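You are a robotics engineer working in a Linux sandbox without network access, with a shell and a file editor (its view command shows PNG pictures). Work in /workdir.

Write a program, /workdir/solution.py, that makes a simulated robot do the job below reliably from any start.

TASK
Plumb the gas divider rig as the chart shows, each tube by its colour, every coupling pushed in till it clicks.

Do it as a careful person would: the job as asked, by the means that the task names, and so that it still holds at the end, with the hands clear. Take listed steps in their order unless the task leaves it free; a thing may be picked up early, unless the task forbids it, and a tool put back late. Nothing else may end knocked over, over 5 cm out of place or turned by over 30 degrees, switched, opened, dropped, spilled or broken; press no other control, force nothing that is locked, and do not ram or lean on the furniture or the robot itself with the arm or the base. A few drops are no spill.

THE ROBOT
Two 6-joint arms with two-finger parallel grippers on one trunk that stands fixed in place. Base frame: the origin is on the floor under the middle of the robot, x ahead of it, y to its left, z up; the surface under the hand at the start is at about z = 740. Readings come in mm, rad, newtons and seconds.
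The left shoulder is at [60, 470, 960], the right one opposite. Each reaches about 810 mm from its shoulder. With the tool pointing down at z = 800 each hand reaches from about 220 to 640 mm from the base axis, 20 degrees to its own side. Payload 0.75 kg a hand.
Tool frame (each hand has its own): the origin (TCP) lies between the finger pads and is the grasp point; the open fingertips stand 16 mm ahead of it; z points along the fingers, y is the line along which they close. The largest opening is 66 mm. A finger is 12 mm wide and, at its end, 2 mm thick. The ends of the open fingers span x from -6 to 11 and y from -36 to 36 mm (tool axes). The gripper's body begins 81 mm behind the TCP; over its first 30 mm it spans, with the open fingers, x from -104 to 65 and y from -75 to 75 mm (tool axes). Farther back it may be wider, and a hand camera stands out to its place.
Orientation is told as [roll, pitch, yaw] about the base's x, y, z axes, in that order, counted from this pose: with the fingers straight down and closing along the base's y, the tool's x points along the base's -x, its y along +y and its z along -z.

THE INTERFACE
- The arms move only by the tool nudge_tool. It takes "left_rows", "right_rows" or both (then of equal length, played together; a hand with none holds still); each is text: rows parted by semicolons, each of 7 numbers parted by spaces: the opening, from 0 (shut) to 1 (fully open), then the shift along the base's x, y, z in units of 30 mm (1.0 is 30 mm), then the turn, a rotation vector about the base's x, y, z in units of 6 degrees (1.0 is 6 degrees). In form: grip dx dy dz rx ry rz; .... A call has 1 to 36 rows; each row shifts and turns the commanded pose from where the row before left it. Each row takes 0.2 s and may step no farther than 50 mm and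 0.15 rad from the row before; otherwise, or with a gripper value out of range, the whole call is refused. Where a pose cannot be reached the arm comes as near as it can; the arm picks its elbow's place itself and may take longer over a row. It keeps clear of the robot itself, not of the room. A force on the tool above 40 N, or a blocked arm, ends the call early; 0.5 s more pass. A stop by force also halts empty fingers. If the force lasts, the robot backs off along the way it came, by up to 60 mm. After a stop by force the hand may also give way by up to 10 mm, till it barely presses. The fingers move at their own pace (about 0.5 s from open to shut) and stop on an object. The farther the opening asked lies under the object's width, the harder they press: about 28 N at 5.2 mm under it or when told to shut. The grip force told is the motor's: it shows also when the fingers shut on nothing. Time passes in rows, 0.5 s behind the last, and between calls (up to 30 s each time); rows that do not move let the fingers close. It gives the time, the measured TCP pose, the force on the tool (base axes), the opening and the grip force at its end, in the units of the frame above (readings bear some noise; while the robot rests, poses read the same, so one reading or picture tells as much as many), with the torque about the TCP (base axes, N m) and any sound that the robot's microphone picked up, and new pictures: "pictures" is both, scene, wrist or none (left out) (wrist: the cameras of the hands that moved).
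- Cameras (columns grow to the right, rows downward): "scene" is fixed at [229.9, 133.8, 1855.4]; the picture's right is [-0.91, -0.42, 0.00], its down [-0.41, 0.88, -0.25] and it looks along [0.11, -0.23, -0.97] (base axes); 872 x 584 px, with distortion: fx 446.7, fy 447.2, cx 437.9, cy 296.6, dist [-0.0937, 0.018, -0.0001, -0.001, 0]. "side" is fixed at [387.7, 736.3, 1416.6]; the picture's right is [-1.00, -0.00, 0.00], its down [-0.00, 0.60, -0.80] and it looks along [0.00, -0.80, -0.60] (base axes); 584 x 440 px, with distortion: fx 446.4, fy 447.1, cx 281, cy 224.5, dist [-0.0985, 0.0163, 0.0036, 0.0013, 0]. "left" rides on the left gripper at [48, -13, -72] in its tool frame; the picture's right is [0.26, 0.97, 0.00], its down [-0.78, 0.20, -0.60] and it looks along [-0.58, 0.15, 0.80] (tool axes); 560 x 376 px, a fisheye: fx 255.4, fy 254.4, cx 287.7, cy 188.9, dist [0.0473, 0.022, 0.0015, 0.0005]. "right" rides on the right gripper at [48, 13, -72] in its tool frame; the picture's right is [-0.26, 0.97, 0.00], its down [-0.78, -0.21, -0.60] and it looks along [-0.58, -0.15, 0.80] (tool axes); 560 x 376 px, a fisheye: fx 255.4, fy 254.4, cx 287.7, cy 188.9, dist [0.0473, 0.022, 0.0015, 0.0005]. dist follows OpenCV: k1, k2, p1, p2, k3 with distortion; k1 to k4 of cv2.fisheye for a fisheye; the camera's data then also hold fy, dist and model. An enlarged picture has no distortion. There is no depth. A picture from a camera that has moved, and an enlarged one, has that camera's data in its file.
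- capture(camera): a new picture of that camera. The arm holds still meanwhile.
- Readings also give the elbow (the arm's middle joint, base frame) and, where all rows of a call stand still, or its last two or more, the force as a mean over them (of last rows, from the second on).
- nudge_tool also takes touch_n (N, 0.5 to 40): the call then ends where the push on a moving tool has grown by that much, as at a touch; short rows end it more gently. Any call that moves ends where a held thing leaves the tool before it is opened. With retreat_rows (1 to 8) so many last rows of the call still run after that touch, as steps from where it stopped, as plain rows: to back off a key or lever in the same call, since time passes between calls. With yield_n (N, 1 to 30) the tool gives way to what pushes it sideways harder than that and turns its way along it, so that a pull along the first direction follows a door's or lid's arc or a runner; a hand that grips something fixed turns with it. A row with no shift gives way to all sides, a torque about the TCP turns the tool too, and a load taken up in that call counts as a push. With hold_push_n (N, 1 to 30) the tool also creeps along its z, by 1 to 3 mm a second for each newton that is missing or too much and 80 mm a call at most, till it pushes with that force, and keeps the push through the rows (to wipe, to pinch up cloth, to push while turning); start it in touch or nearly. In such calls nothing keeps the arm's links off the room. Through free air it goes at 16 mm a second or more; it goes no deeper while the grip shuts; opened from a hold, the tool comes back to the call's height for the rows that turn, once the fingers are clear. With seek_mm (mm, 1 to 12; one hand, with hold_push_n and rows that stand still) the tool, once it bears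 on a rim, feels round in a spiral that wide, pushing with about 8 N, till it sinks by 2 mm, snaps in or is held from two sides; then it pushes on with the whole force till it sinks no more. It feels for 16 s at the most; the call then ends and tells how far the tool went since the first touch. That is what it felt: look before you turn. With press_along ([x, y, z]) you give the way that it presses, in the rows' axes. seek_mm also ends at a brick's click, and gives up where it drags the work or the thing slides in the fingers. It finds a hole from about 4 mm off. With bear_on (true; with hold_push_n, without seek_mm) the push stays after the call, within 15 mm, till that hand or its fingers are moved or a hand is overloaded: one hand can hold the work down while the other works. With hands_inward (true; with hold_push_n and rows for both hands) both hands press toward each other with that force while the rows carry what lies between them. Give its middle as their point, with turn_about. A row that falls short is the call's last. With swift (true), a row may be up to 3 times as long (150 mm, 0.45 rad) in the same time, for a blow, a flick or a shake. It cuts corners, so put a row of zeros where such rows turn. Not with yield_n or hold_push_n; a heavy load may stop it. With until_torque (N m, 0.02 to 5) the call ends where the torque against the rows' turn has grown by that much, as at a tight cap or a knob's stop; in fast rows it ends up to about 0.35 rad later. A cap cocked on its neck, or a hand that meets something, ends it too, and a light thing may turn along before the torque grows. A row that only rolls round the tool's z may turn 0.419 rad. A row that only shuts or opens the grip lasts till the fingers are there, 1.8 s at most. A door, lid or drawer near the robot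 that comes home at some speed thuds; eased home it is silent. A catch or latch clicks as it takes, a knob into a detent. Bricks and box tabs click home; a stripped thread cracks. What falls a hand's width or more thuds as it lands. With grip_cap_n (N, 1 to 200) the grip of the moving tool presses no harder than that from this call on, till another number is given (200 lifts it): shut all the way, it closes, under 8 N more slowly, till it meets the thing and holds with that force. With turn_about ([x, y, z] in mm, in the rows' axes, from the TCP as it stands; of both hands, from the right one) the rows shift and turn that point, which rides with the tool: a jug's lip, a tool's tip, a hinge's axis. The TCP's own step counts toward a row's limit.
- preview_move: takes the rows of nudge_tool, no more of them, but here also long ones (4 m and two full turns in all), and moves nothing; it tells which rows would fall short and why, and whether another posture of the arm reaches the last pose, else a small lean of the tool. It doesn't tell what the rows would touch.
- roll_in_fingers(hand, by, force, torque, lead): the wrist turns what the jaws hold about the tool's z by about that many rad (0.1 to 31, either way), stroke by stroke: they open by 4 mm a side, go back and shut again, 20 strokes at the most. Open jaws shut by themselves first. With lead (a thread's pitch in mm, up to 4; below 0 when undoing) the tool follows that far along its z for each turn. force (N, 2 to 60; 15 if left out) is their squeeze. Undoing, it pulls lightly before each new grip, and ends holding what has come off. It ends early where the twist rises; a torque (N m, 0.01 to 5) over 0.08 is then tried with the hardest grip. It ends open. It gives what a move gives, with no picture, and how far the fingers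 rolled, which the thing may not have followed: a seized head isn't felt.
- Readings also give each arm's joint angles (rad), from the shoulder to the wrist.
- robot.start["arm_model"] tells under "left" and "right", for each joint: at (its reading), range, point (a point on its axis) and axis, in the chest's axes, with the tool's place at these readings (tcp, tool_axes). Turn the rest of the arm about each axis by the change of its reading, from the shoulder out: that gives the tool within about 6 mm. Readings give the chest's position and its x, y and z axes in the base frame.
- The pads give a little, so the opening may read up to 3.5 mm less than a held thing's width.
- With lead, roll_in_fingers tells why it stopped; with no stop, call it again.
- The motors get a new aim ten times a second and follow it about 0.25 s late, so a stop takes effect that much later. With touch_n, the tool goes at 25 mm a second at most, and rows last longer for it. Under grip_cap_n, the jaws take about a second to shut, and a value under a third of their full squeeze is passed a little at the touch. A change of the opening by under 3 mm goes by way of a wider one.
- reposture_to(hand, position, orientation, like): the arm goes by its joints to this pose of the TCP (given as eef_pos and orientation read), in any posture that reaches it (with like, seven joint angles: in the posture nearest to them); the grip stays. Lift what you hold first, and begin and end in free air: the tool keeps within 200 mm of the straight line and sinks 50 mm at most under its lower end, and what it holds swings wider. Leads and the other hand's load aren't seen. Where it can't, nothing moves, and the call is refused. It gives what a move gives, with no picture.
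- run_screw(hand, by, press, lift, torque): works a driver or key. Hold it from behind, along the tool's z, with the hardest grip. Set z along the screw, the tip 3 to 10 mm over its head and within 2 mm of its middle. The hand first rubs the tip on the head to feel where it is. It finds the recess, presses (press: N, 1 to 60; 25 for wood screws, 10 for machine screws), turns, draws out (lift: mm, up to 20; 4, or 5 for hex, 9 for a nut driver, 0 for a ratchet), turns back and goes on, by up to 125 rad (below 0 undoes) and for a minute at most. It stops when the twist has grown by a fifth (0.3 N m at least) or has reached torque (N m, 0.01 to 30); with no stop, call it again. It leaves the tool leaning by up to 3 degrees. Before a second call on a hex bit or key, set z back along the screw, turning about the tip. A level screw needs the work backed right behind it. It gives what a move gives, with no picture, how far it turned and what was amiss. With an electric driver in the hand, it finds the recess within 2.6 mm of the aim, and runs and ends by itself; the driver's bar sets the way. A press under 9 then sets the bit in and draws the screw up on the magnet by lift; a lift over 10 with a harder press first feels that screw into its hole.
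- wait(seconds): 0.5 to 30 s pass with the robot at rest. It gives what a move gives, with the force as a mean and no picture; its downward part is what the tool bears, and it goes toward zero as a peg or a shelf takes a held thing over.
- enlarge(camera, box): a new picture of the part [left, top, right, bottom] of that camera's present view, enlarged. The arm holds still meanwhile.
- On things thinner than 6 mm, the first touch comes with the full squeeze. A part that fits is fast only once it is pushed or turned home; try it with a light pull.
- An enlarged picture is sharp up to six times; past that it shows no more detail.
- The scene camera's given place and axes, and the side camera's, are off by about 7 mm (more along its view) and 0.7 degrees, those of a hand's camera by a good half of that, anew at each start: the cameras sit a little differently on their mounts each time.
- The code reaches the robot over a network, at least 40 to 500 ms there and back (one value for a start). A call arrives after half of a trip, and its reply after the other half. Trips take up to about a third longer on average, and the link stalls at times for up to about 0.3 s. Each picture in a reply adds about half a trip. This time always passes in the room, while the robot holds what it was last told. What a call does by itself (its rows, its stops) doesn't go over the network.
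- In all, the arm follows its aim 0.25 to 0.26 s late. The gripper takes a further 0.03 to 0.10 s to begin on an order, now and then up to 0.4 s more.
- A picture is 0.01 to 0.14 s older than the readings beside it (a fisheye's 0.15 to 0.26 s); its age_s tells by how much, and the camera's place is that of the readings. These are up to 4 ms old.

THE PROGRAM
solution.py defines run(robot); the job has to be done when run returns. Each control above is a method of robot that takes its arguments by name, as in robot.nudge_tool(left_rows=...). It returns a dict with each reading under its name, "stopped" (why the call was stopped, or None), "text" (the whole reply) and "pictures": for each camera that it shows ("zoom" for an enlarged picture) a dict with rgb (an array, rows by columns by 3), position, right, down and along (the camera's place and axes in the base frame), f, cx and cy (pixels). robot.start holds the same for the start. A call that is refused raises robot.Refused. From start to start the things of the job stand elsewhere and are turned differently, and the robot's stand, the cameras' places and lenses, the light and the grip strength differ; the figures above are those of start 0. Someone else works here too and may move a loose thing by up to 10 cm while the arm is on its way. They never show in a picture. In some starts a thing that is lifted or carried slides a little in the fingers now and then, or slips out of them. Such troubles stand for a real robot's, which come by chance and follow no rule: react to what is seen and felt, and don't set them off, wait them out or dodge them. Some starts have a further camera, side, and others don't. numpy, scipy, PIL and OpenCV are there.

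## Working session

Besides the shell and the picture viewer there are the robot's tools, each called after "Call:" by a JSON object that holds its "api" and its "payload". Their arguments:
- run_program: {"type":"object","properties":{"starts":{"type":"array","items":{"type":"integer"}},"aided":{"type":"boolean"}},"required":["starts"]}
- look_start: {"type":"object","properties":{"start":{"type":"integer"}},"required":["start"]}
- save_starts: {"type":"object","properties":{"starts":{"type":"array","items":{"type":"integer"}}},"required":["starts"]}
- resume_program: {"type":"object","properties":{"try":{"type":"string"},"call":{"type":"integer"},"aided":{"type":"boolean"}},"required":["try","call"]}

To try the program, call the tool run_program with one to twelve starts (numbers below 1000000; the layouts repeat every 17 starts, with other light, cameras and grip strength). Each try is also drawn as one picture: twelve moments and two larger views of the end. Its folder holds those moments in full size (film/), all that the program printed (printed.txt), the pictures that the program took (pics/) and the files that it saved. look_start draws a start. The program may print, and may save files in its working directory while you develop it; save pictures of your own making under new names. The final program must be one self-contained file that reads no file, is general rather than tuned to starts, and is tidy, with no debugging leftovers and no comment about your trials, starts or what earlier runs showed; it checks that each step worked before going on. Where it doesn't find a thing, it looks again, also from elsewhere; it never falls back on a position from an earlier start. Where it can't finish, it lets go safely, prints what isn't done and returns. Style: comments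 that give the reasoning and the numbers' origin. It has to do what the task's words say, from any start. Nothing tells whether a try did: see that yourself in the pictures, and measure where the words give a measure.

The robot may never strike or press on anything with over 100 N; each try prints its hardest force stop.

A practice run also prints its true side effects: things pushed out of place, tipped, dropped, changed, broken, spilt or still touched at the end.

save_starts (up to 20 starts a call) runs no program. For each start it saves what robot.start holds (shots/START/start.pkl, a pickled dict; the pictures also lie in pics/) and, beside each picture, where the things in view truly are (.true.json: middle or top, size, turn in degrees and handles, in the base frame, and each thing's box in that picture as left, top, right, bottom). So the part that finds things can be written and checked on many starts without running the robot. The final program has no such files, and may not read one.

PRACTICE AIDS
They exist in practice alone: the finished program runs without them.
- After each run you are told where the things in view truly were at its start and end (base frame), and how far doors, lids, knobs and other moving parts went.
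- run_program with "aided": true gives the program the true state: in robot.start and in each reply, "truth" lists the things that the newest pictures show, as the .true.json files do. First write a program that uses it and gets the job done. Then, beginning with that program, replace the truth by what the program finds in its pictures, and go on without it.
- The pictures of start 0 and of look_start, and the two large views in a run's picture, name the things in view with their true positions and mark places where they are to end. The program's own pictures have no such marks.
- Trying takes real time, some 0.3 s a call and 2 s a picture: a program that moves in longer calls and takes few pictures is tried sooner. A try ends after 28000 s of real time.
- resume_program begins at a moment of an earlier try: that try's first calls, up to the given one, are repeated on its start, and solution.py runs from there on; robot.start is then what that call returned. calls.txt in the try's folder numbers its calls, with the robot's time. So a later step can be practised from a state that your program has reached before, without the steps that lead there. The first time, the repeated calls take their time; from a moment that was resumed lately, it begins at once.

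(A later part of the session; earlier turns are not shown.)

View /workdir/v/a.png

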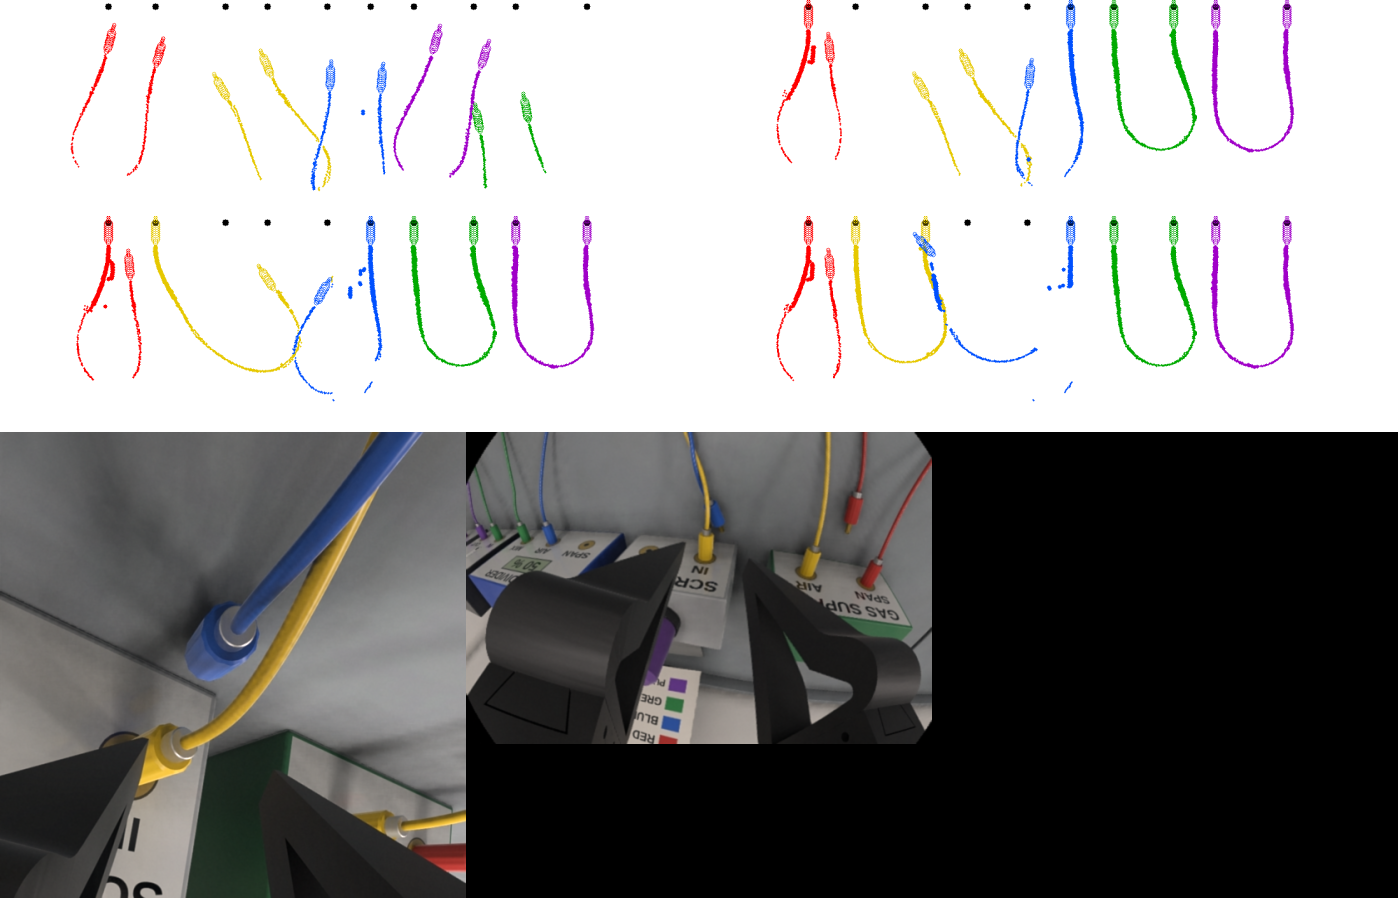

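```bash
cd /workdir && wc -l src/*.py && cat build.sh && cat src/a_base.py
```

```text
  195 src/a_base.py
  385 src/b_vision.py
  196 src/c_motion.py
  104 src/d_survey.py
  256 src/e_bench.py
  301 src/f_plan.py
  238 src/g_skills.py
  172 src/h_job.py
 1847 total
#!/bin/sh
cd /workdir; cat src/*.py > core.py
"""Plumbs the gas divider rig: five coloured tubes, ten push-in couplings.

The arms' readings are degrees off, so the program first calibrates each arm and its camera on the rig's row of
ports and on its own fingertips.  Then, one coupling at a time, it maps the bench with the hand cameras, picks a
coupling that lies free, measures it in the fingers, aims it at its port and pushes till it clicks.

Lengths are in mm and angles in rad, unless a name or a comment says degrees.  A pose is (position, 3 x 3 axes).
Places are in the rig's frame: origin on the bench under the leftmost port, x into the panels, y to the left, z up.
"""
import copy
import itertools
from collections import Counter, namedtuple

import cv2
import numpy as np
from scipy.ndimage import map_coordinates
from scipy.optimize import least_squares
from scipy.spatial import cKDTree

DEG = np.pi / 180
X, Y, Z = np.eye(3)
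DOWNWARD = np.diag([-1.0, 1.0, -1.0])       # the tool's axes at zero roll, pitch and yaw

# ---------------------------------------------------------------------------------------------------------------
# The things of the job.  Sizes are measured in calibrated pictures; where the things stand is found anew each time.

BENCH = 740.0               # its height in the robot's base frame
PORT_NAMES = ['supply SPAN', 'supply AIR', 'scrubber IN', 'scrubber OUT', 'divider SPAN', 'divider AIR',
              'divider MIX', 'flow meter IN', 'flow meter OUT', 'analyser feed IN']
PORTS = np.array([[0, -s, 40.0] for s in (0, 74, 184, 250, 344, 412, 480, 574, 640, 752)])
RING_RADIUS = 12.1          # outer edge of the dark line round a port's brass disc
BRASS_RADIUS = 11.1         # inner edge of that line
BORE_RADIUS = 3.5           # the dark middle
# The five cases, as (low corner, high corner).
CASES = np.array([[[0, -112, 0], [80, 38, 100]], [[0, -282, 0], [80, -152, 100]], [[0, -517, 0], [100, -307, 140]],
                  [[0, -672, 0], [90, -542, 160]], [[0, -802, 0], [80, -702, 100]]], float)
# With them: the scrubber's cartridge, the chart behind, the wall on the right, the robot's stand at the bench's edge.
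OBSTACLES = np.vstack([CASES, [[[12, -240, 0], [62, -194, 170]], [[115, -990, 0], [400, 150, 400]],
                               [[-900, -1500, 0], [400, -990, 900]], [[-900, -990, 0], [-330, 500, 105]]]])
# What the chart shows: the two ports of each tube, the left one first.
CHART = {'yellow': (1, 2), 'red': (0, 4), 'blue': (3, 5), 'green': (6, 7), 'purple': (8, 9)}
COLOUR_OF = {port: colour for colour in CHART for port in CHART[colour]}
HUES = {'red': 0, 'yellow': 47, 'green': 135, 'blue': 215, 'purple': 275}      # degrees, after white balance
BRASS_HUE = 40

# A coupling along its own axis, counted from the middle of its coloured body: (from, to, radius).
BODY, COLLAR, STEM = (-14.0, 14.0, 7.3), (-20.0, -14.0, 4.5), (14.0, 28.0, 3.0)
TUBE_RADIUS, TUBE_LENGTH = 2.0, 400.0
HOME = STEM[1] - STEM[0]    # how deep the stem is in the port when the body meets the panel
LYING = 7.0                 # height of the axis of a coupling on the bench

# ---------------------------------------------------------------------------------------------------------------
# The hand, in the tool frame.  For a finger, y counts outward from the inner face of its tip.

# Three straight edges of a finger that its camera sees against the room: front, tip and rear.
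FINGER_EDGES = np.array([[[-1.25, 0, 16], [-12.0, 2.9, -15]], [[8.45, 0, 16], [-1.25, 0, 16]],
                         [[12.9, 11.1, -5], [8.45, 2.65, 16]]])
# Cross sections of a finger, from the tip up: z, x from, x to, y from, y to.
FINGER = np.array([[16, -1.3, 8.5, 0, 2.7], [-30, -17, 18.2, 4.3, 21], [-37, -19.5, 24.5, 5, 25],
                   [-47, -23, 27, 6, 30], [-62, -23, 22, 7, 34]])
# The gripper's body, its slide bar, its camera, two steps of its housing and the wrist, as (low corner, high corner).
HAND_BOXES = np.array([[[-40, -35, -96], [38, 35, -81]], [[-22, -75, -96], [22, 75, -62]],
                       [[36, -27, -92], [65, 27, -62]], [[-116, -24, -135], [-84, 24, -95]],
                       [[-84, -24, -140], [-60, 24, -106]], [[-35, -35, -230], [35, 35, -96]]], float)
# Middle of the pads, 5 mm from their end: there lies a coupling's axis when the fingertips touch the bench.
PAD = np.array([3.5, 0, 11.0])
FULL_OPENING = 66.0
PICK_OPENING = 30.0         # 8 mm to spare on each side of a coupling


class Setback(Exception):
    """A step didn't work; the job goes on from a fresh look at the bench."""


def unit(v):
    return v / np.maximum(np.linalg.norm(v, axis=-1, keepdims=True), 1e-12)


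def rotation(vector):
    return cv2.Rodrigues(np.asarray(vector, float))[0]


def rotation_vector(axes):
    sine = np.array([axes[2, 1] - axes[1, 2], axes[0, 2] - axes[2, 0], axes[1, 0] - axes[0, 1]]) / 2
    return unit(sine) * np.arctan2(np.linalg.norm(sine), (np.trace(axes) - 1) / 2)


def wrap(angle):
    return (angle + np.pi) % (2 * np.pi) - np.pi


def heading(yaw, pitch=0.0, roll=0.0):
    """Axes whose x points along yaw, raised by pitch, and rolled about that line."""
    return rotation(Z * yaw) @ rotation(-Y * pitch) @ rotation(X * roll)


def hand_axes(yaw, tilt, roll=0.0):
    """Tool axes with the fingers pointing down, swung forward by tilt, and rolled about the level line along yaw."""
    return heading(yaw, 0, roll) @ rotation(-Y * tilt) @ DOWNWARD


def to_world(pose, points):
    return pose[0] + points @ pose[1].T


def to_local(pose, points):
    return (points - pose[0]) @ pose[1]


def compose(outer, inner):
    return to_world(outer, inner[0]), outer[1] @ inner[1]


def invert(pose):
    return -pose[0] @ pose[1], pose[1].T


def shifted(pose, shift):
    return pose[0] + shift, pose[1]


def grid(*ranges):
    return np.stack(np.meshgrid(*ranges, indexing='ij'), -1).reshape(-1, len(ranges))


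# ---------------------------------------------------------------------------------------------------------------
# Arms

class Arm:
    """One arm's kinematics, calibration and newest readings.

    Its six angles are: waist, upper arm from the vertical, elbow bend, forearm roll, wrist bend and wrist roll.
    What the readings are off by is, to about a millimetre, a fixed offset in each angle and in the shoulder's pose.
    """

    def __init__(self, name, start):
        self.name = name
        self.side = 1 if name == 'left' else -1
        model = start['arm_model'][name]
        shoulder, elbow, wrist = (np.array(model['point'][i]) for i in (1, 3, 5))
        self.upper, self.fore = np.linalg.norm(elbow - shoulder), np.linalg.norm(wrist - elbow)
        self.reach = np.linalg.norm(np.array(model['tcp']) - wrist)
        self.told_shoulder = shoulder + np.array(start['chest position'])
        # Until the rig is found, places count from the bench's level under the robot.
        self.shoulder = self.told_shoulder - Z * BENCH, np.eye(3)
        self.offsets = np.zeros(6)
        self.read(start)
        picture = start['pictures'][name]
        camera = np.array(picture['position']) - self.told_shoulder, camera_axes(picture)
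        self.mount = self.told_mount = compose(invert(self.chain(self.read_angles)), camera)
        self.lens = Lens(picture)

    def read(self, reply):
        roll, pitch, yaw = reply[self.name + '_orientation']
        pose = np.array(reply[self.name + '_eef_pos']) - self.told_shoulder, heading(yaw, -pitch, roll) @ DOWNWARD
        self.read_angles = self.solve(pose, bent_back=reply[self.name + '_joint angles'][5] < 0)
        self.opening = reply[self.name + '_opening']
        self.force = np.array(reply[self.name + '_ft_force'])

    def chain(self, q):
        """The tool's pose from the shoulder."""
        waist = rotation(Z * q[0])
        fore = waist @ rotation(Y * (q[1] + q[2]))
        axes = fore @ rotation(Z * q[3]) @ rotation(Y * q[4]) @ rotation(Z * q[5])
        elbow = self.upper * waist @ np.array([np.sin(q[1]), 0, np.cos(q[1])])
        return elbow + self.fore * fore[:, 2] + self.reach * axes[:, 2], axes

    def solve(self, pose, bent_back=False):
        """The inverse of chain(), elbow up.  Out of reach the arm comes out straight, which strain() refuses."""
        x, y, z = pose[0] - self.reach * pose[1][:, 2]
        cosine = (x * x + y * y + z * z - self.upper ** 2 - self.fore ** 2) / (2 * self.upper * self.fore)
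        bend = np.arccos(min(cosine, 1))
        lean = np.arctan2(np.hypot(x, y), z) - np.arctan2(self.fore * np.sin(bend),
                                                          self.upper + self.fore * np.cos(bend))
        waist = np.arctan2(y, x)
        m = (rotation(Z * waist) @ rotation(Y * (lean + bend))).T @ pose[1]
        s = -1 if bent_back else 1
        return np.array([waist, lean, bend, np.arctan2(s * m[1, 2], s * m[0, 2]),
                         s * np.arccos(min(m[2, 2], 1)), np.arctan2(s * m[2, 1], -s * m[2, 0])])

    def forward(self, angles):
        return compose(self.shoulder, self.chain(angles))

    def inverse(self, pose):
        return self.solve(compose(invert(self.shoulder), pose))

    @property
    def angles(self):
        return self.read_angles + self.offsets

    @property
    def pose(self):
        return self.forward(self.angles)
```

```bash
cd /workdir && cat src/b_vision.py
```

```text
# ---------------------------------------------------------------------------------------------------------------
# Pictures

def camera_axes(picture):
    u, _, vt = np.linalg.svd(np.array([picture['right'], picture['down'], picture['along']], float).T)
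    return u @ vt


class Lens:
    """Pixels from directions in the camera's own axes and back, for a fisheye or an enlarged picture."""

    def __init__(self, picture):
        self.focal = np.array([picture['f'], picture.get('fy', picture['f'])], float)
        self.centre = np.array([picture['cx'], picture['cy']], float)
        self.fisheye = np.array(picture['dist']) if picture.get('model') == 'fisheye' else None
        self.size = np.array(picture['rgb'].shape[1::-1])

    def _bend(self, angle):
        return angle * np.polyval(np.r_[self.fisheye[::-1], 1], angle * angle)

    def pixels(self, points):
        if self.fisheye is None:
            flat = points[..., :2] / np.maximum(points[..., 2:], 1e-3)
        else:
            off_axis = np.linalg.norm(points[..., :2], axis=-1, keepdims=True)
            flat = unit(points[..., :2]) * self._bend(np.arctan2(off_axis, points[..., 2:]))
        return flat * self.focal + self.centre

    def rays(self, pixels):
        flat = (np.asarray(pixels, float) - self.centre) / self.focal
        if self.fisheye is None:
            return unit(np.concatenate([flat, np.ones_like(flat[..., :1])], -1))
        table = np.linspace(0, 1.6, 800)
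        angle = np.interp(np.linalg.norm(flat, axis=-1, keepdims=True), self._bend(table), table)
        return np.concatenate([unit(flat) * np.sin(angle), np.cos(angle)], -1)


class View:
    """A hand camera's picture, white-balanced, with the arm's readings at that moment."""

    def __init__(self, arm, picture):
        self.arm, self.read_angles, self.opening = arm, arm.read_angles, arm.opening
        self.lens = Lens(picture)
        rgb = cv2.GaussianBlur(np.asarray(picture['rgb'], np.float32), (0, 0), 0.6)
        # Bench, panels and walls are grey and fill most of any picture, so the median colour is the cast.
        light = rgb[::4, ::4].reshape(-1, 3) + 1
        light = light[light.min(1) > 0.5 * np.percentile(light.min(1), 85)]
        self.rgb = rgb / np.median(light / light.mean(1, keepdims=True), 0).astype(np.float32)
        self.level = float(np.median(light))
        self.hsv = cv2.cvtColor(self.rgb, cv2.COLOR_RGB2HSV)
        self.seen, self.masks = self.beyond_fingers(), {}
        self.place()

    def place(self):
        """Sets the tool's and the camera's pose by the arm's present calibration."""
        self.tool = self.arm.forward(self.read_angles + self.arm.offsets)
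        self.pose = compose(self.tool, self.arm.mount)

    def project(self, points):
        return self.lens.pixels(to_local(self.pose, points))

    def rays(self, pixels):
        return self.lens.rays(pixels) @ self.pose[1].T

    def at_height(self, pixels, height):
        rays = self.rays(pixels)
        return self.pose[0] + rays * (height - self.pose[0][2]) / np.minimum(rays[..., 2:], -1e-3)

    def scale(self, points):
        """Pixels to a millimetre at these points."""
        local = to_local(self.pose, points)
        return self.lens.focal[0] / (local[..., 2] if self.lens.fisheye is None else np.linalg.norm(local, axis=-1))

    def mask(self, hue, strength=1.0):
        """1 where the picture has this hue.  The tubes' hues lie 45 degrees or more apart; the bench is grey."""
        if (hue, strength) not in self.masks:
            h, s, v = cv2.split(self.hsv)
            self.masks[hue, strength] = ((abs((h - hue + 180) % 360 - 180) < 22) & (s > 0.3 * strength)
                                         & (s * v > 0.13 * strength * self.level)).astype(np.uint8)
        return self.masks[hue, strength]

    def foreign(self, colour, margin=1):
        """True on the other colours and within so many pixels of them, where blur mixes the hues."""
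        others = sum(self.mask(hue) for name, hue in HUES.items() if name != colour)
        return cv2.dilate(others, np.ones((2 * margin + 1,) * 2)) > 0

    def verdict(self, colour):
        """1 on a tube of this colour, -1 where there is none, and 0 where it is faint, hidden or may be the rig."""
        if colour not in self.masks:
            own = (self.mask(HUES[colour]) > 0) & ~self._on_rig(colour)
            bare = (self.seen > 0) & (self.mask(HUES[colour], 0.55) == 0) & ~self.foreign(colour)
            self.masks[colour] = own.astype(np.int8) - bare
        return self.masks[colour]

    def _on_rig(self, colour):
        """Where this colour may be the rig's: yellow on the brass ports, any colour behind the grey front panels."""
        on_rig = self.mask(HUES[colour]) > 0
        rays = self.rays(np.argwhere(on_rig)[:, ::-1])
        points = (self.pose[0] - rays * self.pose[0][0] / np.maximum(rays[:, :1], 1e-3))[:, None, 1:]
        on_panel = ((points > CASES[:5, 0, 1:] + 6) & (points < CASES[:5, 1, 1:] - 6)).all(2).any(1)
        on_port = np.linalg.norm(points - PORTS[:, 1:], axis=2).min(1) < RING_RADIUS + 3
        on_rig[on_rig] = (points[:, 0, 1] > -3) & (~on_panel | (on_port & (colour == 'yellow')))
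        return on_rig

    def tint(self, hue):
        """How much of this hue each pixel has.  It is linear in the light, so blur doesn't shift its edges."""
        h, s, v = cv2.split(self.hsv)
        return s * v * np.clip(2.2 - abs((h - hue + 180) % 360 - 180) / 18, 0, 1) / self.level

    def without(self, hidden):
        """A copy of this view in which these pixels tell nothing."""
        view = copy.copy(self)
        view.hsv, view.seen, view.masks = self.hsv * ~hidden[..., None], self.seen * ~hidden, {}
        return view

    def strip(self, low, high):
        """True on the pixels that may show a tube, lying or plugged in, within this range of y."""
        pixels = np.indices(self.seen.shape)[::-1].transpose(1, 2, 0)
        ys = self.at_height(pixels, np.array([0, PORTS[0, 2]])[:, None, None, None])[..., 1]
        return (ys.max(0) > low) & (ys.min(0) < high)

    def beyond_fingers(self, sides=(1, -1)):
        """1 where the picture shows the room, 0 on these fingers and outside the fisheye's circle."""
        seen = np.ones(self.rgb.shape[:2], np.uint8)
        if self.lens.fisheye is not None:
            seen = cv2.circle(seen * 0, tuple(int(c) for c in self.lens.centre), int(1.18 * self.lens.focal[0]), 1, -1)
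        for corners in finger_points(self.opening, 5, sides):
            pixels = self.lens.pixels(to_local(self.arm.mount, corners))
            cv2.fillConvexPoly(seen, cv2.convexHull(pixels.clip(-5e3, 5e3).astype(np.int32)), 0)
        return cv2.erode(seen, np.ones((5, 5), np.uint8))


def finger_points(opening, count, sides=(1, -1)):
    """For each convex stretch of each finger, the corners of so many cross sections, in the tool frame."""
    return [np.vstack([grid(s[1:3], side * (s[3:5] + opening / 2), s[:1]) for s in np.linspace(a, b, count)])
            for side in sides for a, b in zip(FINGER, FINGER[1:])]


def sample(image, pixels, outside=np.nan):
    return map_coordinates(image, [pixels[..., 1], pixels[..., 0]], np.float32, order=1, cval=outside)


def fit_outline(outline, image, start, spread, reaches, least_step, prior=None):
    """Moves a model till its outline lies on the image's edges.

    outline(x) gives a function from parameters to the pixels of the edge points in sight at x, and for each point
    the direction in which the image should fall.  Edges are sought within each of the reaches (pixels) in turn.
    Gives the parameters, and which points ended on an edge.
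    """
    x = np.array(start, float)
    prior = x.copy() if prior is None else prior
    half = max(0.8, reaches[-1] / 3)
    for reach in reaches:
        pixels_at, normals = outline(x)
        pixels = pixels_at(x)
        offsets = np.linspace(-reach, reach, 41 + 2 * int(reach))
        probes = pixels[:, None] + offsets[:, None] * normals[:, None]
        across = half * normals[:, None]
        along = across[..., ::-1] * [1, -1]
        steps = np.nan_to_num(sum(sample(image, probes + k * along - across) - sample(image, probes + k * along + across)
                                  for k in (-1, 0, 1)) / 3)
        best = (steps * (1 - 0.3 * (offsets / reach) ** 2)).argmax(1)
        index = np.arange(len(best))
        edges, weights = probes[index, best], np.clip(steps[index, best] / least_step - 0.5, 0, 1)
        noise = reach / 5

        def misses(y):
            return ((pixels_at(y) - edges) * normals).sum(1) / noise

        x = least_squares(lambda y: np.r_[soften(misses(y)) * weights, (y - prior) / spread], x, x_scale=spread,
                          max_nfev=8).x
    return x, (abs(misses(x)) < 2) & (weights > 0.3)


def soften(misses):
    """Residuals whose squares grow only logarithmically (Cauchy's loss), so that wrong matches count little."""
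    return np.sign(misses) * np.sqrt(np.log1p(misses * misses))


def left_normals(pixels, ahead):
    return unit(ahead - pixels)[:, ::-1] * [-1, 1]


def fit_mount(view):
    """The camera's true place on the hand, from the edges of the open fingers, and the share of them found."""
    points, ahead = [], []
    for side, ((a, b), count) in itertools.product((1, -1), zip(FINGER_EDGES, (14, 6, 12))):
        line = np.linspace(a + 0.12 * (b - a), a + 0.88 * (b - a), count) + Y * view.opening / 2
        points.append(line * [1, side, 1])
        ahead.append((line + side * 0.01 * (b - a)) * [1, side, 1])
    points, ahead = np.vstack(points), np.vstack(ahead)
    told = view.arm.told_mount

    def mount(x):
        return told[0] + x[:3], told[1] @ rotation(x[3:])

    def pixels_at(x, which=points):
        return view.lens.pixels(to_local(mount(x), which))

    normals = left_normals(pixels_at(np.zeros(6)), pixels_at(np.zeros(6), ahead))
    grey = view.rgb.mean(2) / view.level
    dark = -np.minimum(grey, 0.9)
    # The mount is off by about 4 mm each way; try all shifts up to four times that, then refine the best.
    shifts = grid(*[np.arange(-16, 16.1, 1.0)] * 3)
    trial = view.lens.pixels((points[::2] - told[0] - shifts[:, None]) @ told[1])
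    pixel = view.lens.focal[0] / 100
    falls = sample(dark, trial - pixel * normals[::2], 0) - sample(dark, trial + pixel * normals[::2], 0)
    start = np.r_[shifts[falls.clip(-0.1, 0.3).sum(1).argmax()], 0, 0, 0]
    x, found = fit_outline(lambda x: (pixels_at, normals), -grey, start,
                           np.r_[[4.0] * 3, [0.2 * DEG] * 3], pixel * np.array([1.5, 0.8, 0.5]), 0.05, np.zeros(6))
    return mount(x), found.mean()


# ---------------------------------------------------------------------------------------------------------------
# Ports

def find_discs(view):
    """Pixels of the middles of brass ellipses with a dark middle."""
    brass = view.mask(BRASS_HUE)
    middles = []
    for contour in cv2.findContours(brass, cv2.RETR_EXTERNAL, cv2.CHAIN_APPROX_NONE)[0]:
        if len(contour) < 14:
            continue
        middle, (short, long), angle = cv2.fitEllipse(contour)
        if not 0.3 * long < short or short < 3 or not np.all((np.array(middle) > long / 2)
                                                             & (middle < view.lens.size - long / 2)):
            continue
        rim = contour[:, 0] - np.array(middle)
        radii = np.linalg.norm(rim @ rotation(Z * angle * DEG)[:2, :2] / [short / 2, long / 2], axis=1)
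        darker = sample(view.rgb[..., 0], np.array([middle]))[0] / np.median(sample(view.rgb[..., 0], middle + 0.7 * rim))
        if np.sqrt(np.mean((radii - 1) ** 2)) * short / 2 < 0.42 + 0.005 * short and darker < 0.85:
            middles.append(middle)
    return np.array(middles).reshape(-1, 2)


def name_discs(view, discs):
    """Which port each disc is, as {port: pixel}, from the row's uneven spacing alone.

    A camera that is turned wrongly shows the row under a projective map.  Each three discs matched to three ports
    give such a map; the right one brings at least three more discs onto ports.
    """
    points = view.at_height(discs, PORTS[0, 2])[:, :2]
    order = np.argsort(-points[:, 1])
    points, discs = points[order], discs[order]
    places = -PORTS[:, 1]
    triples = places[np.array(list(itertools.combinations(range(len(places)), 3)))]
    best, best_score = {}, 0
    for three in map(list, itertools.combinations(range(len(points)), 3)):
        along = unit(points[three[2]] - points[three[0]])
        t = (points - points[three[1]]) @ along
        in_line = abs((points - points[three[0]]) @ [along[1], -along[0]]) < 6
        if in_line.sum() < 6 or not in_line[three[1]] or np.diff(t[three]).min() < 30:
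            continue
        # place = (a t + b) / (c t + 1)
        system = np.stack([np.broadcast_to(t[three], triples.shape), np.ones_like(triples), -triples * t[three]], -1)
        a, b, c = np.linalg.solve(system, triples[..., None]).transpose(1, 0, 2)
        misses = abs(((a * t + b) / (c * t + 1))[..., None] - places)
        near = (misses.min(2) < 5) & in_line
        likely = (abs(np.log(abs(a - b * c))) < 0.3) & (abs(c) < 8e-4)     # what 10 degrees of error can do
        scores = (near * (1 - misses.min(2) / 10)).sum(1) * likely[:, 0] * (near.sum(1) >= 6)
        k = scores.argmax()
        if scores[k] > best_score:
            best_score, best = scores[k], {int(misses[k, i].argmin()): discs[i] for i in np.flatnonzero(near[k])}
    return best


def fit_port(view, middle, hidden):
    """Where a port truly is by this close view, and how many edge points say so.  hidden(pixels) masks the coupling."""
    angles = np.linspace(0, 2 * np.pi, 60, endpoint=False)
    outward = np.c_[0 * angles, np.cos(angles), np.sin(angles)]
    # The picture darkens inward at the ring's outer edge and at the bore, and outward at the edge of the brass.
    points = np.vstack([outward * RING_RADIUS, outward * BRASS_RADIUS, outward[::2] * BORE_RADIUS])
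    falls = np.vstack([-outward, outward, -outward[::2]])
    tangents = np.cross(falls, X)
    red = view.rgb[..., 0] / view.level
    pixel = view.scale(middle)

    def outline(x):
        pixels = view.project(x + points)
        keep = (sample(view.seen, pixels, 0) > 0.5) & ~hidden(pixels)
        normals = left_normals(pixels, view.project(x + points + 0.01 * tangents))
        normals *= np.sign(((view.project(x + points + 0.01 * falls) - pixels) * normals).sum(1))[:, None]
        return (lambda y: view.project(y + points[keep])), normals[keep]

    pixels_at, normals = outline(middle)
    if len(normals) < 20:
        return middle, 0
    shifts = grid([0], *[np.arange(-7, 7.1, 0.35)] * 2)
    trial = pixels_at((middle + shifts)[:, None])
    steps = np.nan_to_num(sample(red, trial - 0.35 * pixel * normals) - sample(red, trial + 0.35 * pixel * normals))
    start = middle + shifts[steps.clip(-0.15, 0.15).sum(1).argmax()]
    x, found = fit_outline(outline, red, start, np.array([1.0, 3.0, 3.0]), pixel * np.array([0.7, 0.5, 0.4]), 0.04, middle)
    return x, int(found.sum())


# ---------------------------------------------------------------------------------------------------------------
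# Couplings

def ray_hits(origin, rays, part):
    """How far each ray goes till it meets a cylinder (from, to, radius) along x; inf where it misses."""
    low, high, radius = part
    (ox, oy, oz), (dx, dy, dz) = np.moveaxis(origin, -1, 0), np.moveaxis(rays, -1, 0)
    a, b = dy * dy + dz * dz + 1e-12, dy * oy + dz * oz
    root = b * b - a * (oy * oy + oz * oz - radius ** 2)
    half = np.sqrt(np.maximum(root, 0))
    ends = (low - ox) / (dx + 1e-12), (high - ox) / (dx + 1e-12)
    enter, leave = np.maximum((-b - half) / a, np.minimum(*ends)), np.minimum((-b + half) / a, np.maximum(*ends))
    return np.where((root > 0) & (enter < leave) & (enter > 0), enter, np.inf)


def part_in_sight(view, pose, pixels, parts):
    """Index of the part of a coupling at this pose (or at each of a stack of poses) that each pixel shows, or -1."""
    origin, rays = (view.pose[0] - pose[0])[..., None, :] @ pose[1], view.rays(pixels) @ pose[1]
    depths = np.array([ray_hits(origin, rays, part) for part in parts])
    return np.where(np.isfinite(depths.min(0)), depths.argmin(0), -1)


def best_match(views, colour, pose_of, trials, spacing=1.5):
    """Of these trial parameters, those whose drawing of a coupling agrees best with the views, and the agreement.

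    That is the area in mm2, in the mean view, that has the right colour less the area that hasn't: 600 at best.
    """
    parts = [BODY, (COLLAR[0] - 14, COLLAR[0], TUBE_RADIUS), COLLAR, STEM]
    poses = [np.array(stack) for stack in zip(*map(pose_of, trials))]
    middle = poses[0].mean(0)
    patch = grid(*[np.arange(-42, 42.1, spacing)] * 2)
    scores = np.zeros(len(trials))
    for view in views:
        scale = view.scale(middle)
        axes = view.project(poses[0] + np.linspace(-32, 26, 9)[:, None, None] * poses[1][..., 0]).reshape(-1, 2)
        pixels = view.project(middle) + scale * patch
        pixels = pixels[cKDTree(axes).query(pixels)[0] < 9 * scale]
        own = sample(np.maximum(view.verdict(colour), 2.0 * view.mask(HUES[colour]) - 1), pixels, 0)
        brass = (2 * sample(view.mask(BRASS_HUE), pixels, 0) - 1) * abs(own)
        part = part_in_sight(view, poses, pixels, parts)
        scores += np.array([own, own, -own, brass, 0 * own])[part, np.arange(len(pixels))].sum(1)
    return trials[scores.argmax()], scores.max() * spacing ** 2 / len(views)


def refine_match(views, colour, pose_of, x, steps):
    """Improves a match by trying a step either way in each parameter, with ever shorter steps."""
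    moves = grid(*[(0, -step, step) if step else (0,) for step in steps])
    for share in (1, 0.6, 0.3):
        x, score = best_match(views, colour, pose_of, x + share * moves)
    return x, score


def coupling_outline(view, pose_of, seen):
    """The outline function (see fit_outline) of a coupling's coloured body."""
    rear, front, radius = BODY
    # Parts 0 and 1 are the body and its bevelled rear end.  No edge is trusted beside the collar, which mirrors
    # the body, the tube, which bends, and the stem, whose brass looks yellow.
    parts = [(rear + 1, front, radius), (rear, front, radius - 1), (*COLLAR[:2], COLLAR[2] + 0.3),
             (-45, COLLAR[0], TUBE_RADIUS + 1), (*STEM[:2], STEM[2] + 0.5)]
    angles = np.linspace(0, 2 * np.pi, 56, endpoint=False)
    circle = np.c_[0 * angles, np.cos(angles), np.sin(angles)]

    def outline(x):
        pose = pose_of(x)
        eye = to_local(pose, view.pose[0])
        sides = np.arctan2(eye[2], eye[1]) + np.array([1, -1]) * np.arccos(min(1, radius / np.hypot(*eye[1:])))
        points = np.vstack([circle * radius + X * end for end in parts[0][:2]]
                           + [grid(np.arange(rear + 2, front, 2), [radius * np.cos(angle)], [radius * np.sin(angle)])
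                              for angle in sides])
        tangents = np.where(np.arange(len(points))[:, None] < 2 * len(circle), np.cross(X, points), X)
        pixels = view.project(to_world(pose, points))
        normals = left_normals(pixels, view.project(to_world(pose, points + 0.01 * tangents)))
        step = 0.25 * view.scale(pose[0]) * normals
        behind, ahead = (part_in_sight(view, pose, pixels + k * step, parts) for k in (-1, 1))
        falls = (behind >= 0).astype(int) - (ahead >= 0)
        keep = (falls != 0) & (behind < 2) & (ahead < 2) & (sample(seen, pixels, 0) > 0.5)
        return (lambda y: view.project(to_world(pose_of(y), points[keep]))), (normals * falls[:, None])[keep]

    return outline


def lying_pose(x):
    return x[:3], heading(x[3], x[4])


def held_pose(x):
    """A coupling's pose in the tool frame from its middle, the hand's tilt against it and its skew in the jaws."""
    return x[:3], hand_axes(x[4], x[3]).T
```

```bash
cd /workdir && cat src/c_motion.py src/d_survey.py
```

```text
# ---------------------------------------------------------------------------------------------------------------
# Moving

# Points over the hand's surface, 20 mm apart at the most.
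HAND_POINTS = np.vstack([grid(*[np.linspace(a, b, 2 + int((b - a) / 20)) for a, b in box.T]) for box in HAND_BOXES]
                        + finger_points(PICK_OPENING, 3))
# How stiff the joints are, in N m to the rad: from how far they gave way while the hand pushed on a port.
STIFFNESS = np.array([240, 500, 450, 70, 140, 50.0])


def clearance(pose):
    """Room to spare round the hand.  The fingers, which the camera watches, get 4 mm; the rest 10 mm or more."""
    points, body = to_world(pose, HAND_POINTS), HAND_POINTS[:, 2] < -60
    outside = np.maximum(OBSTACLES[:, 0] - points[:, None], points[:, None] - OBSTACLES[:, 1]).max(2).min(1)
    return min((outside - np.where(body, 10, 4)).min(), points[body, 2].min() - 2 * BODY[2])


def fingertip_height(pose, opening):
    return to_world(pose, grid(FINGER[0, 1:3], [-opening / 2, opening / 2], FINGER[0, :1]))[:, 2].min()


def ramp(value, start, end):
    return max(0.0, (value / DEG - start) / (end - start))


class Hand(Arm):
    """An arm together with the calls that move it and look through its camera."""

    def __init__(self, robot, name):
        super().__init__(name, robot.start)
        self.robot = robot
        self.grip = min(1.0, self.opening / FULL_OPENING)
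        # A joint moves only once its command leads by its band, which friction sets.  These first values come from
        # reversing in 1 mm steps; they change with the load, so each short reversal measures them anew.
        self.band = np.array([3.0, 15.0, 8.5, 2.0, 3.5, 1.5]) * 1e-3
        self.usual_band = self.band.copy()
        self.lead = np.zeros(6)
        self.knows_rig = self.clicked = False

    def strain(self, angles):
        """0 for an easy posture, 1 at the edge of the reach, of a joint's range, or of the wrist's dead point."""
        q = angles - self.offsets
        return max(ramp(q[1], 68, 78.5), ramp(q[2], 65, 25), ramp(abs(q[3]), 120, 160), ramp(q[4], 24, 11),
                   ramp(q[4], 108, 122), ramp(abs(q[5]), 130, 168))

    def route(self, start, poses, pace=30.0):
        """Joint angles, one set per row, that take the TCP from the start angles in straight lines through the poses.

        The wrist's joints turn evenly, so that the way between two good postures never crosses its dead point.
        """
        route = [start]
        for pose in poses:
            first, last = route[-1], self.inverse(pose)
            origin = self.forward(first)[0]
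            count = int(max(np.linalg.norm(pose[0] - origin), 300 * abs(last - first).max()) / pace) + 1
            for share in np.arange(1, count) / count:
                q = first + share * (last - first)
                for _ in range(5):
                    q[:3] += 0.7 * (self.inverse((origin + share * (pose[0] - origin), self.forward(q)[1])) - q)[:3]
                route.append(q)
            route.append(last)
        return route[1:]

    def passable(self, route):
        """Whether a route is in reach and clear of the rig.  It may begin in a tight spot if it gets no tighter."""
        strains = [self.strain(q) for q in route]
        gaps = [clearance(self.forward(q)) for q in route]
        return max(strains) <= max(1.15, strains[0]) and min(gaps) >= min(-1.0, gaps[0])

    def call(self, control, **arguments):
        try:
            reply = control(**arguments)
        except self.robot.Refused as refusal:
            raise Setback('a call for the %s arm was refused: %s' % (self.name, refusal)) from refusal
        self.clicked |= any(sound in str(reply.get('heard')) for sound in ('snap', 'click'))
        return reply

    def play(self, aims, rest, **options):
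        """Takes the command through these joint aims, holds it for some rows, and gives the last reply."""
        poses = [self.forward(q) for q in [self.read_angles + self.lead] + aims]
        steps = []
        for a, b in zip(poses, poses[1:]):
            shift, turn = b[0] - a[0], rotation_vector(b[1] @ a[1].T)
            parts = int(max(np.linalg.norm(shift) / 45, np.linalg.norm(turn) / 0.14)) + 1
            steps += [np.r_[shift / 30, turn / (6 * DEG)] / parts] * parts
        rows = [' '.join('%.5f' % v for v in (self.grip, *step)) for step in steps + [np.zeros(6)] * rest]
        while rows:
            reply = self.call(self.robot.nudge_tool, **{self.name + '_rows': ';'.join(rows[:36])}, **options)
            rows = [] if reply['stopped'] else rows[36:]
            self.read(reply)
        return reply

    def follow(self, route, rest=1, touching=False, **options):
        """Moves along a route, each joint's command leading by its band.  A stop raises Setback."""
        before, old_lead = self.read_angles, self.lead
        lead, turned_at, aims = self.lead, self.angles, []
        for q in route:
            moving = abs(q - turned_at) > 1e-3
            lead = np.where(moving, self.band * np.sign(q - turned_at), lead)
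            turned_at = np.where(moving, q, turned_at)
            aims.append(q - self.offsets + lead)
        reply = self.play(aims, rest, **options)
        moved, trailing = self.read_angles - before, aims[-1] - self.read_angles
        way = np.sign(lead)
        at_edge = (moved * way > 1.5e-3) | (trailing * way > self.band)
        if not touching and not reply['stopped'] and abs(moved[:3]).max() < 0.15:
            reversed_now = at_edge & (old_lead * way < -0.9 * self.band)
            measured = np.clip((trailing * way + self.band) / 2, 0.5 * self.usual_band, 1.6 * self.usual_band)
            self.band = np.where(reversed_now, measured, self.band)
        self.lead = trailing if touching else np.where(at_edge, way * self.band, trailing.clip(-self.band, self.band))
        print('   ', getattr(self.robot, 'n', 0), self.name, self.pose[0].round(1), 'err', (self.pose[0] - self.forward(route[-1])[0]).round(1), (rotation_vector(self.pose[1] @ self.forward(route[-1])[1].T) / DEG).round(1), 'q', (self.read_angles / DEG).round().astype(int), 'dq', ((self.angles - route[-1]) * 1e3).round().astype(int), 'band', (self.band * 1e3).round().astype(int), 'F', self.force, self.opening, reply['stopped'] or '', reply.get('heard', ''), reply['time'], flush=True)  #D
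        self.check(reply)
        return reply

    def move(self, *poses, pace=30.0, **options):
        return self.follow(self.route(self.angles, poses, pace), **options)

    def travel(self, pose, via=(), **options):
        """Goes through free air: straight if that is clear of the rig, else drawn back and up on the way."""
        here = via[-1] if via else self.pose
        for lift in (None, [-50, 0, 30], [-90, 0, 100]):
            detour = [] if lift is None else [shifted(here, lift), shifted(pose, lift)]
            route = self.route(self.angles, [*via, *detour, pose])
            if self.passable([self.angles] + route):
                return self.follow(route, **options)
        raise Setback('no clear way for the %s arm' % self.name)

    def press(self, pose, force):
        """Pushes with the pads from this pose.

        A command that merely lies farther ahead makes the soft wrist swerve, which cocks a coupling and jams it.  So
        each joint's command leads by just what that joint gives way under its share of the force.
        """
        q = self.inverse(pose)
        levers = np.array([to_world(self.forward(q + 1e-3 * turn), PAD) - to_world(pose, PAD) for turn in np.eye(6)])
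        way = ((self.inverse(shifted(pose, unit(force))) - q) / 3e-4).clip(-1, 1)
        aim = q - self.offsets + way * self.band + levers @ force / STIFFNESS
        reply = self.play([(self.read_angles + self.lead + aim) / 2, aim], 1)
        self.lead = aim - self.read_angles
        print('   ', getattr(self.robot, 'n', 0), 'press', force[0], (self.pose[0] - pose[0]).round(1), (rotation_vector(self.pose[1] @ pose[1].T) / DEG).round(1), 'F', self.force, reply['stopped'] or '', reply.get('heard', ''), [(t['centre'], t['yaw'], t['tilt']) for t in reply.get('truth', []) if 'coupling' in t['name'] and np.linalg.norm(np.array(t['centre']) - reply[self.name + '_eef_pos']) < 45])  #D
        self.check(reply)

    def check(self, reply):
        if reply['stopped']:
            self.lead = np.zeros(6)     # a stop sets the command to where the arm is
            raise Setback('the %s arm %s' % (self.name, reply['stopped']))

    def relax(self):
        """Takes the command back to where the arm is, so that it presses on nothing."""
        self.play([self.read_angles], 1)
        self.lead = np.zeros(6)

        """The gripper may begin half a second late, so this waits till the fingers are there or have stopped."""
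        self.grip = opening / FULL_OPENING
        for waited in range(4):
            before = self.opening
            self.play([], 1)
            if abs(self.opening - opening) < 1.5 or (waited and abs(self.opening - before) < 0.5):
                return

    def stand_aside(self):
        """To its own side of the bench, above the rig's height and out of the other arm's way."""
        pose = self.shoulder[0] + [290, 0, 20], DOWNWARD
        if np.linalg.norm(self.pose[0] - pose[0]) > 40:
            self.travel(pose, rest=0) if self.knows_rig else self.move(pose, rest=0)

    def look_from(self, pose):
        # A fisheye picture is up to 0.26 s old and the arm follows 0.26 s late: two rows of rest cover both.
        reply = (self.travel if self.knows_rig else self.move)(pose, rest=2, pictures='wrist')
        return View(self, reply['pictures'][self.name])

    def overlook(self, spot, height):
        """A pose at this height from which the camera sees a spot of the bench, or None if that is out of reach.

        The spot comes midway between the picture's edge and the fingertips.  Far from its shoulder the hand leans,
        to keep the elbow bent.
        """
        poses = []
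        for tilt, roll in ((4, 0), (8, 10), (10, 20), (15, 30), (25, 35), (-12, 0), (-25, 0)):
            axes = hand_axes(-self.side * 15 * DEG, tilt * DEG, -self.side * roll * DEG)
            eye, sight = axes @ self.mount[0], axes @ rotation(-Y * 11 * DEG) @ Z
            poses.append((np.r_[spot, 0] + sight * (height + eye[2]) / sight[2] - eye, axes))
        return min((pose for pose in poses if self.strain(self.inverse(pose)) < 1 and clearance(pose) > 10),
                   key=lambda pose: max(0.5, self.strain(self.inverse(pose))), default=None)

    def zoom(self, points):
        """An enlarged view that takes in these points."""
        local = to_local(compose(self.pose, self.mount), points)
        pixels = self.lens.pixels(local)
        middle, half = (pixels.min(0) + pixels.max(0)) / 2, np.clip(np.ptp(pixels, axis=0).max() / 2, 45, 150)
        middle = middle.clip(half, self.lens.size - half)
        box = [int(v) for v in np.r_[middle - half, middle + half]]
        return View(self, self.call(self.robot.enlarge, camera=self.name, box=box)['pictures']['zoom'])


# ---------------------------------------------------------------------------------------------------------------
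# Calibration

class Survey:
    """Finds where an arm stands against the rig, and its joints' offsets, from views of the ports."""

    # The TCP's x, its distance in y from the arm's own end of the row, and z; then yaw toward the arm's own side,
    # tilt and roll in degrees.  They spread each joint over its working range and keep the ports above the fingers.
    POSTURES = [(-130, 90, 225, -15, 15, 0), (-100, 170, 170, -50, 20, -15), (-90, 170, 100, -15, 30, -15),
                (-110, 300, 130, -15, 38, 0), (-110, 340, 150, 10, 36, 25), (-110, 190, 170, 15, 30, 10)]
    # How far each parameter is usually off: the shoulder's place (unknown along the bench) and lean, the six joints
    # (the waist also takes up the rig's yaw), and the camera's turn about the pads.
    SPREAD = np.r_[500, 500, 5, np.array([0.5, 0.5, 4, 0.7, 0.7, 2, 2, 2.5, 0.3, 0.3, 0.3]) * DEG]

    def __init__(self, hand):
        self.hand, self.place, self.mount = hand, hand.told_shoulder - Z * BENCH, hand.told_mount
        hand.shoulder, hand.offsets, hand.knows_rig = (self.place, np.eye(3)), np.zeros(6), False
        self.sightings = []             # (view, {port: pixel})
        self.x = np.zeros(len(self.SPREAD))

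    def _misses(self, x):
        """Applies the parameters to the arm, and gives how far the ports then show from their places, in mm."""
        turn = rotation(x[11:])
        self.hand.shoulder = self.place + x[:3], rotation([x[3], x[4], 0])
        self.hand.offsets = x[5:11].copy()
        self.hand.mount = compose((PAD - turn @ PAD, turn), self.mount)
        misses = []
        for view, named in self.sightings:
            view.place()
            ports = PORTS[list(named)]
            misses.append((view.project(ports) - list(named.values())) / view.scale(ports)[:, None])
        return np.vstack(misses)

    def _adjust(self):
        for noise in (8.0, 1.0):
            self.x = least_squares(lambda x: np.r_[3 * soften(self._misses(x).ravel() / noise), x / self.SPREAD],
                                   self.x, x_scale=np.minimum(self.SPREAD, 10), max_nfev=12, ftol=1e-3).x
        return np.linalg.norm(self._misses(self.x), axis=1)

    @staticmethod
    def _match(view):
        """Names the discs by where the ports are expected; the whole row may be shifted by up to 30 mm."""
        discs = find_discs(view)
        gaps = (discs[:, None] - view.project(PORTS)) / view.scale(PORTS)[:, None]
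        best = {}
        for shift in sorted(gaps[np.linalg.norm(gaps, axis=2) < 30], key=np.linalg.norm):
            near = np.argwhere(np.linalg.norm(gaps - shift, axis=2) < 14)
            best = max(best, {int(port): discs[disc] for disc, port in near}, key=len)
        return best

    def _find_mount(self, view):
        """Fits the camera's place to the open fingers: in this view, else with the bare bench behind them."""
        for tilt in (None, 0, -15):
            if tilt is not None:
                self.hand.grip = 1.0
                view = self.hand.look_from((self.place + [290, 0, 20], hand_axes(0, tilt * DEG)))
            self.mount, found = fit_mount(view)
            print('mount', self.mount[0].round(1), found)  #D
            if found > 0.75:
                return
        raise Setback("the %s camera doesn't show the fingers clearly" % self.hand.name)

    def _find_row(self):
        """Looks for the row of ports from several places well above everything on the bench."""
        side = self.hand.side
        for x, y, tilt in ((300, 150, 35), (280, 60, 42), (350, 240, 25), (340, 330, 35), (260, 150, 15)):
            view = self.hand.look_from((np.array([x, side * y, 240]), hand_axes(-side * 20 * DEG, tilt * DEG)))
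            named = name_discs(view, find_discs(view))
            print('row', self.hand.name, sorted(named))  #D
            if named:
                self.sightings.append((view, named))
                places = view.at_height(np.array(list(named.values())), PORTS[0, 2])
                self.x[:2] = np.median(PORTS[list(named)] - places, 0)[:2]
                self._adjust()
                self.hand.knows_rig = True
                return
        raise Setback("the %s camera doesn't find the rig's ports" % self.hand.name)

    def run(self, first_view):
        hand = self.hand
        self._find_mount(first_view)
        hand.grip = 0.0                 # shut fingers hide the least
        self._find_row()
        for farther in (0, 40):
            for x, y, z, yaw, tilt, roll in self.POSTURES:
                place = np.array([x - farther, -y if hand.side > 0 else PORTS[-1, 1] + y, z + farther])
                pose = place, hand_axes(hand.side * yaw * DEG, tilt * DEG, -hand.side * roll * DEG)
                if hand.strain(hand.inverse(pose)) > 1 or clearance(pose) < 25:
                    print('skip posture', x, y, z, hand.strain(hand.inverse(pose)), clearance(pose))  #D
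                    continue
                view = hand.look_from(pose)
                named = self._match(view)
                if named:
                    self.sightings.append((view, named))
                    before = np.linalg.norm(self._misses(self.x), axis=1)[-len(named):].round(1)  #D
                    self._adjust()
                    print('posture', sorted(named), before)  #D
            misses = self._adjust()
            print('survey', len(misses), np.percentile(misses, [50, 90, 100]).round(2), self.x[:3].round(1), (self.x[3:] / DEG).round(2))  #D
            if len(self.sightings) >= 5 and np.median(misses) < 1.5:
                return
        raise Setback("the %s camera's views of the ports don't agree" % hand.name)
```

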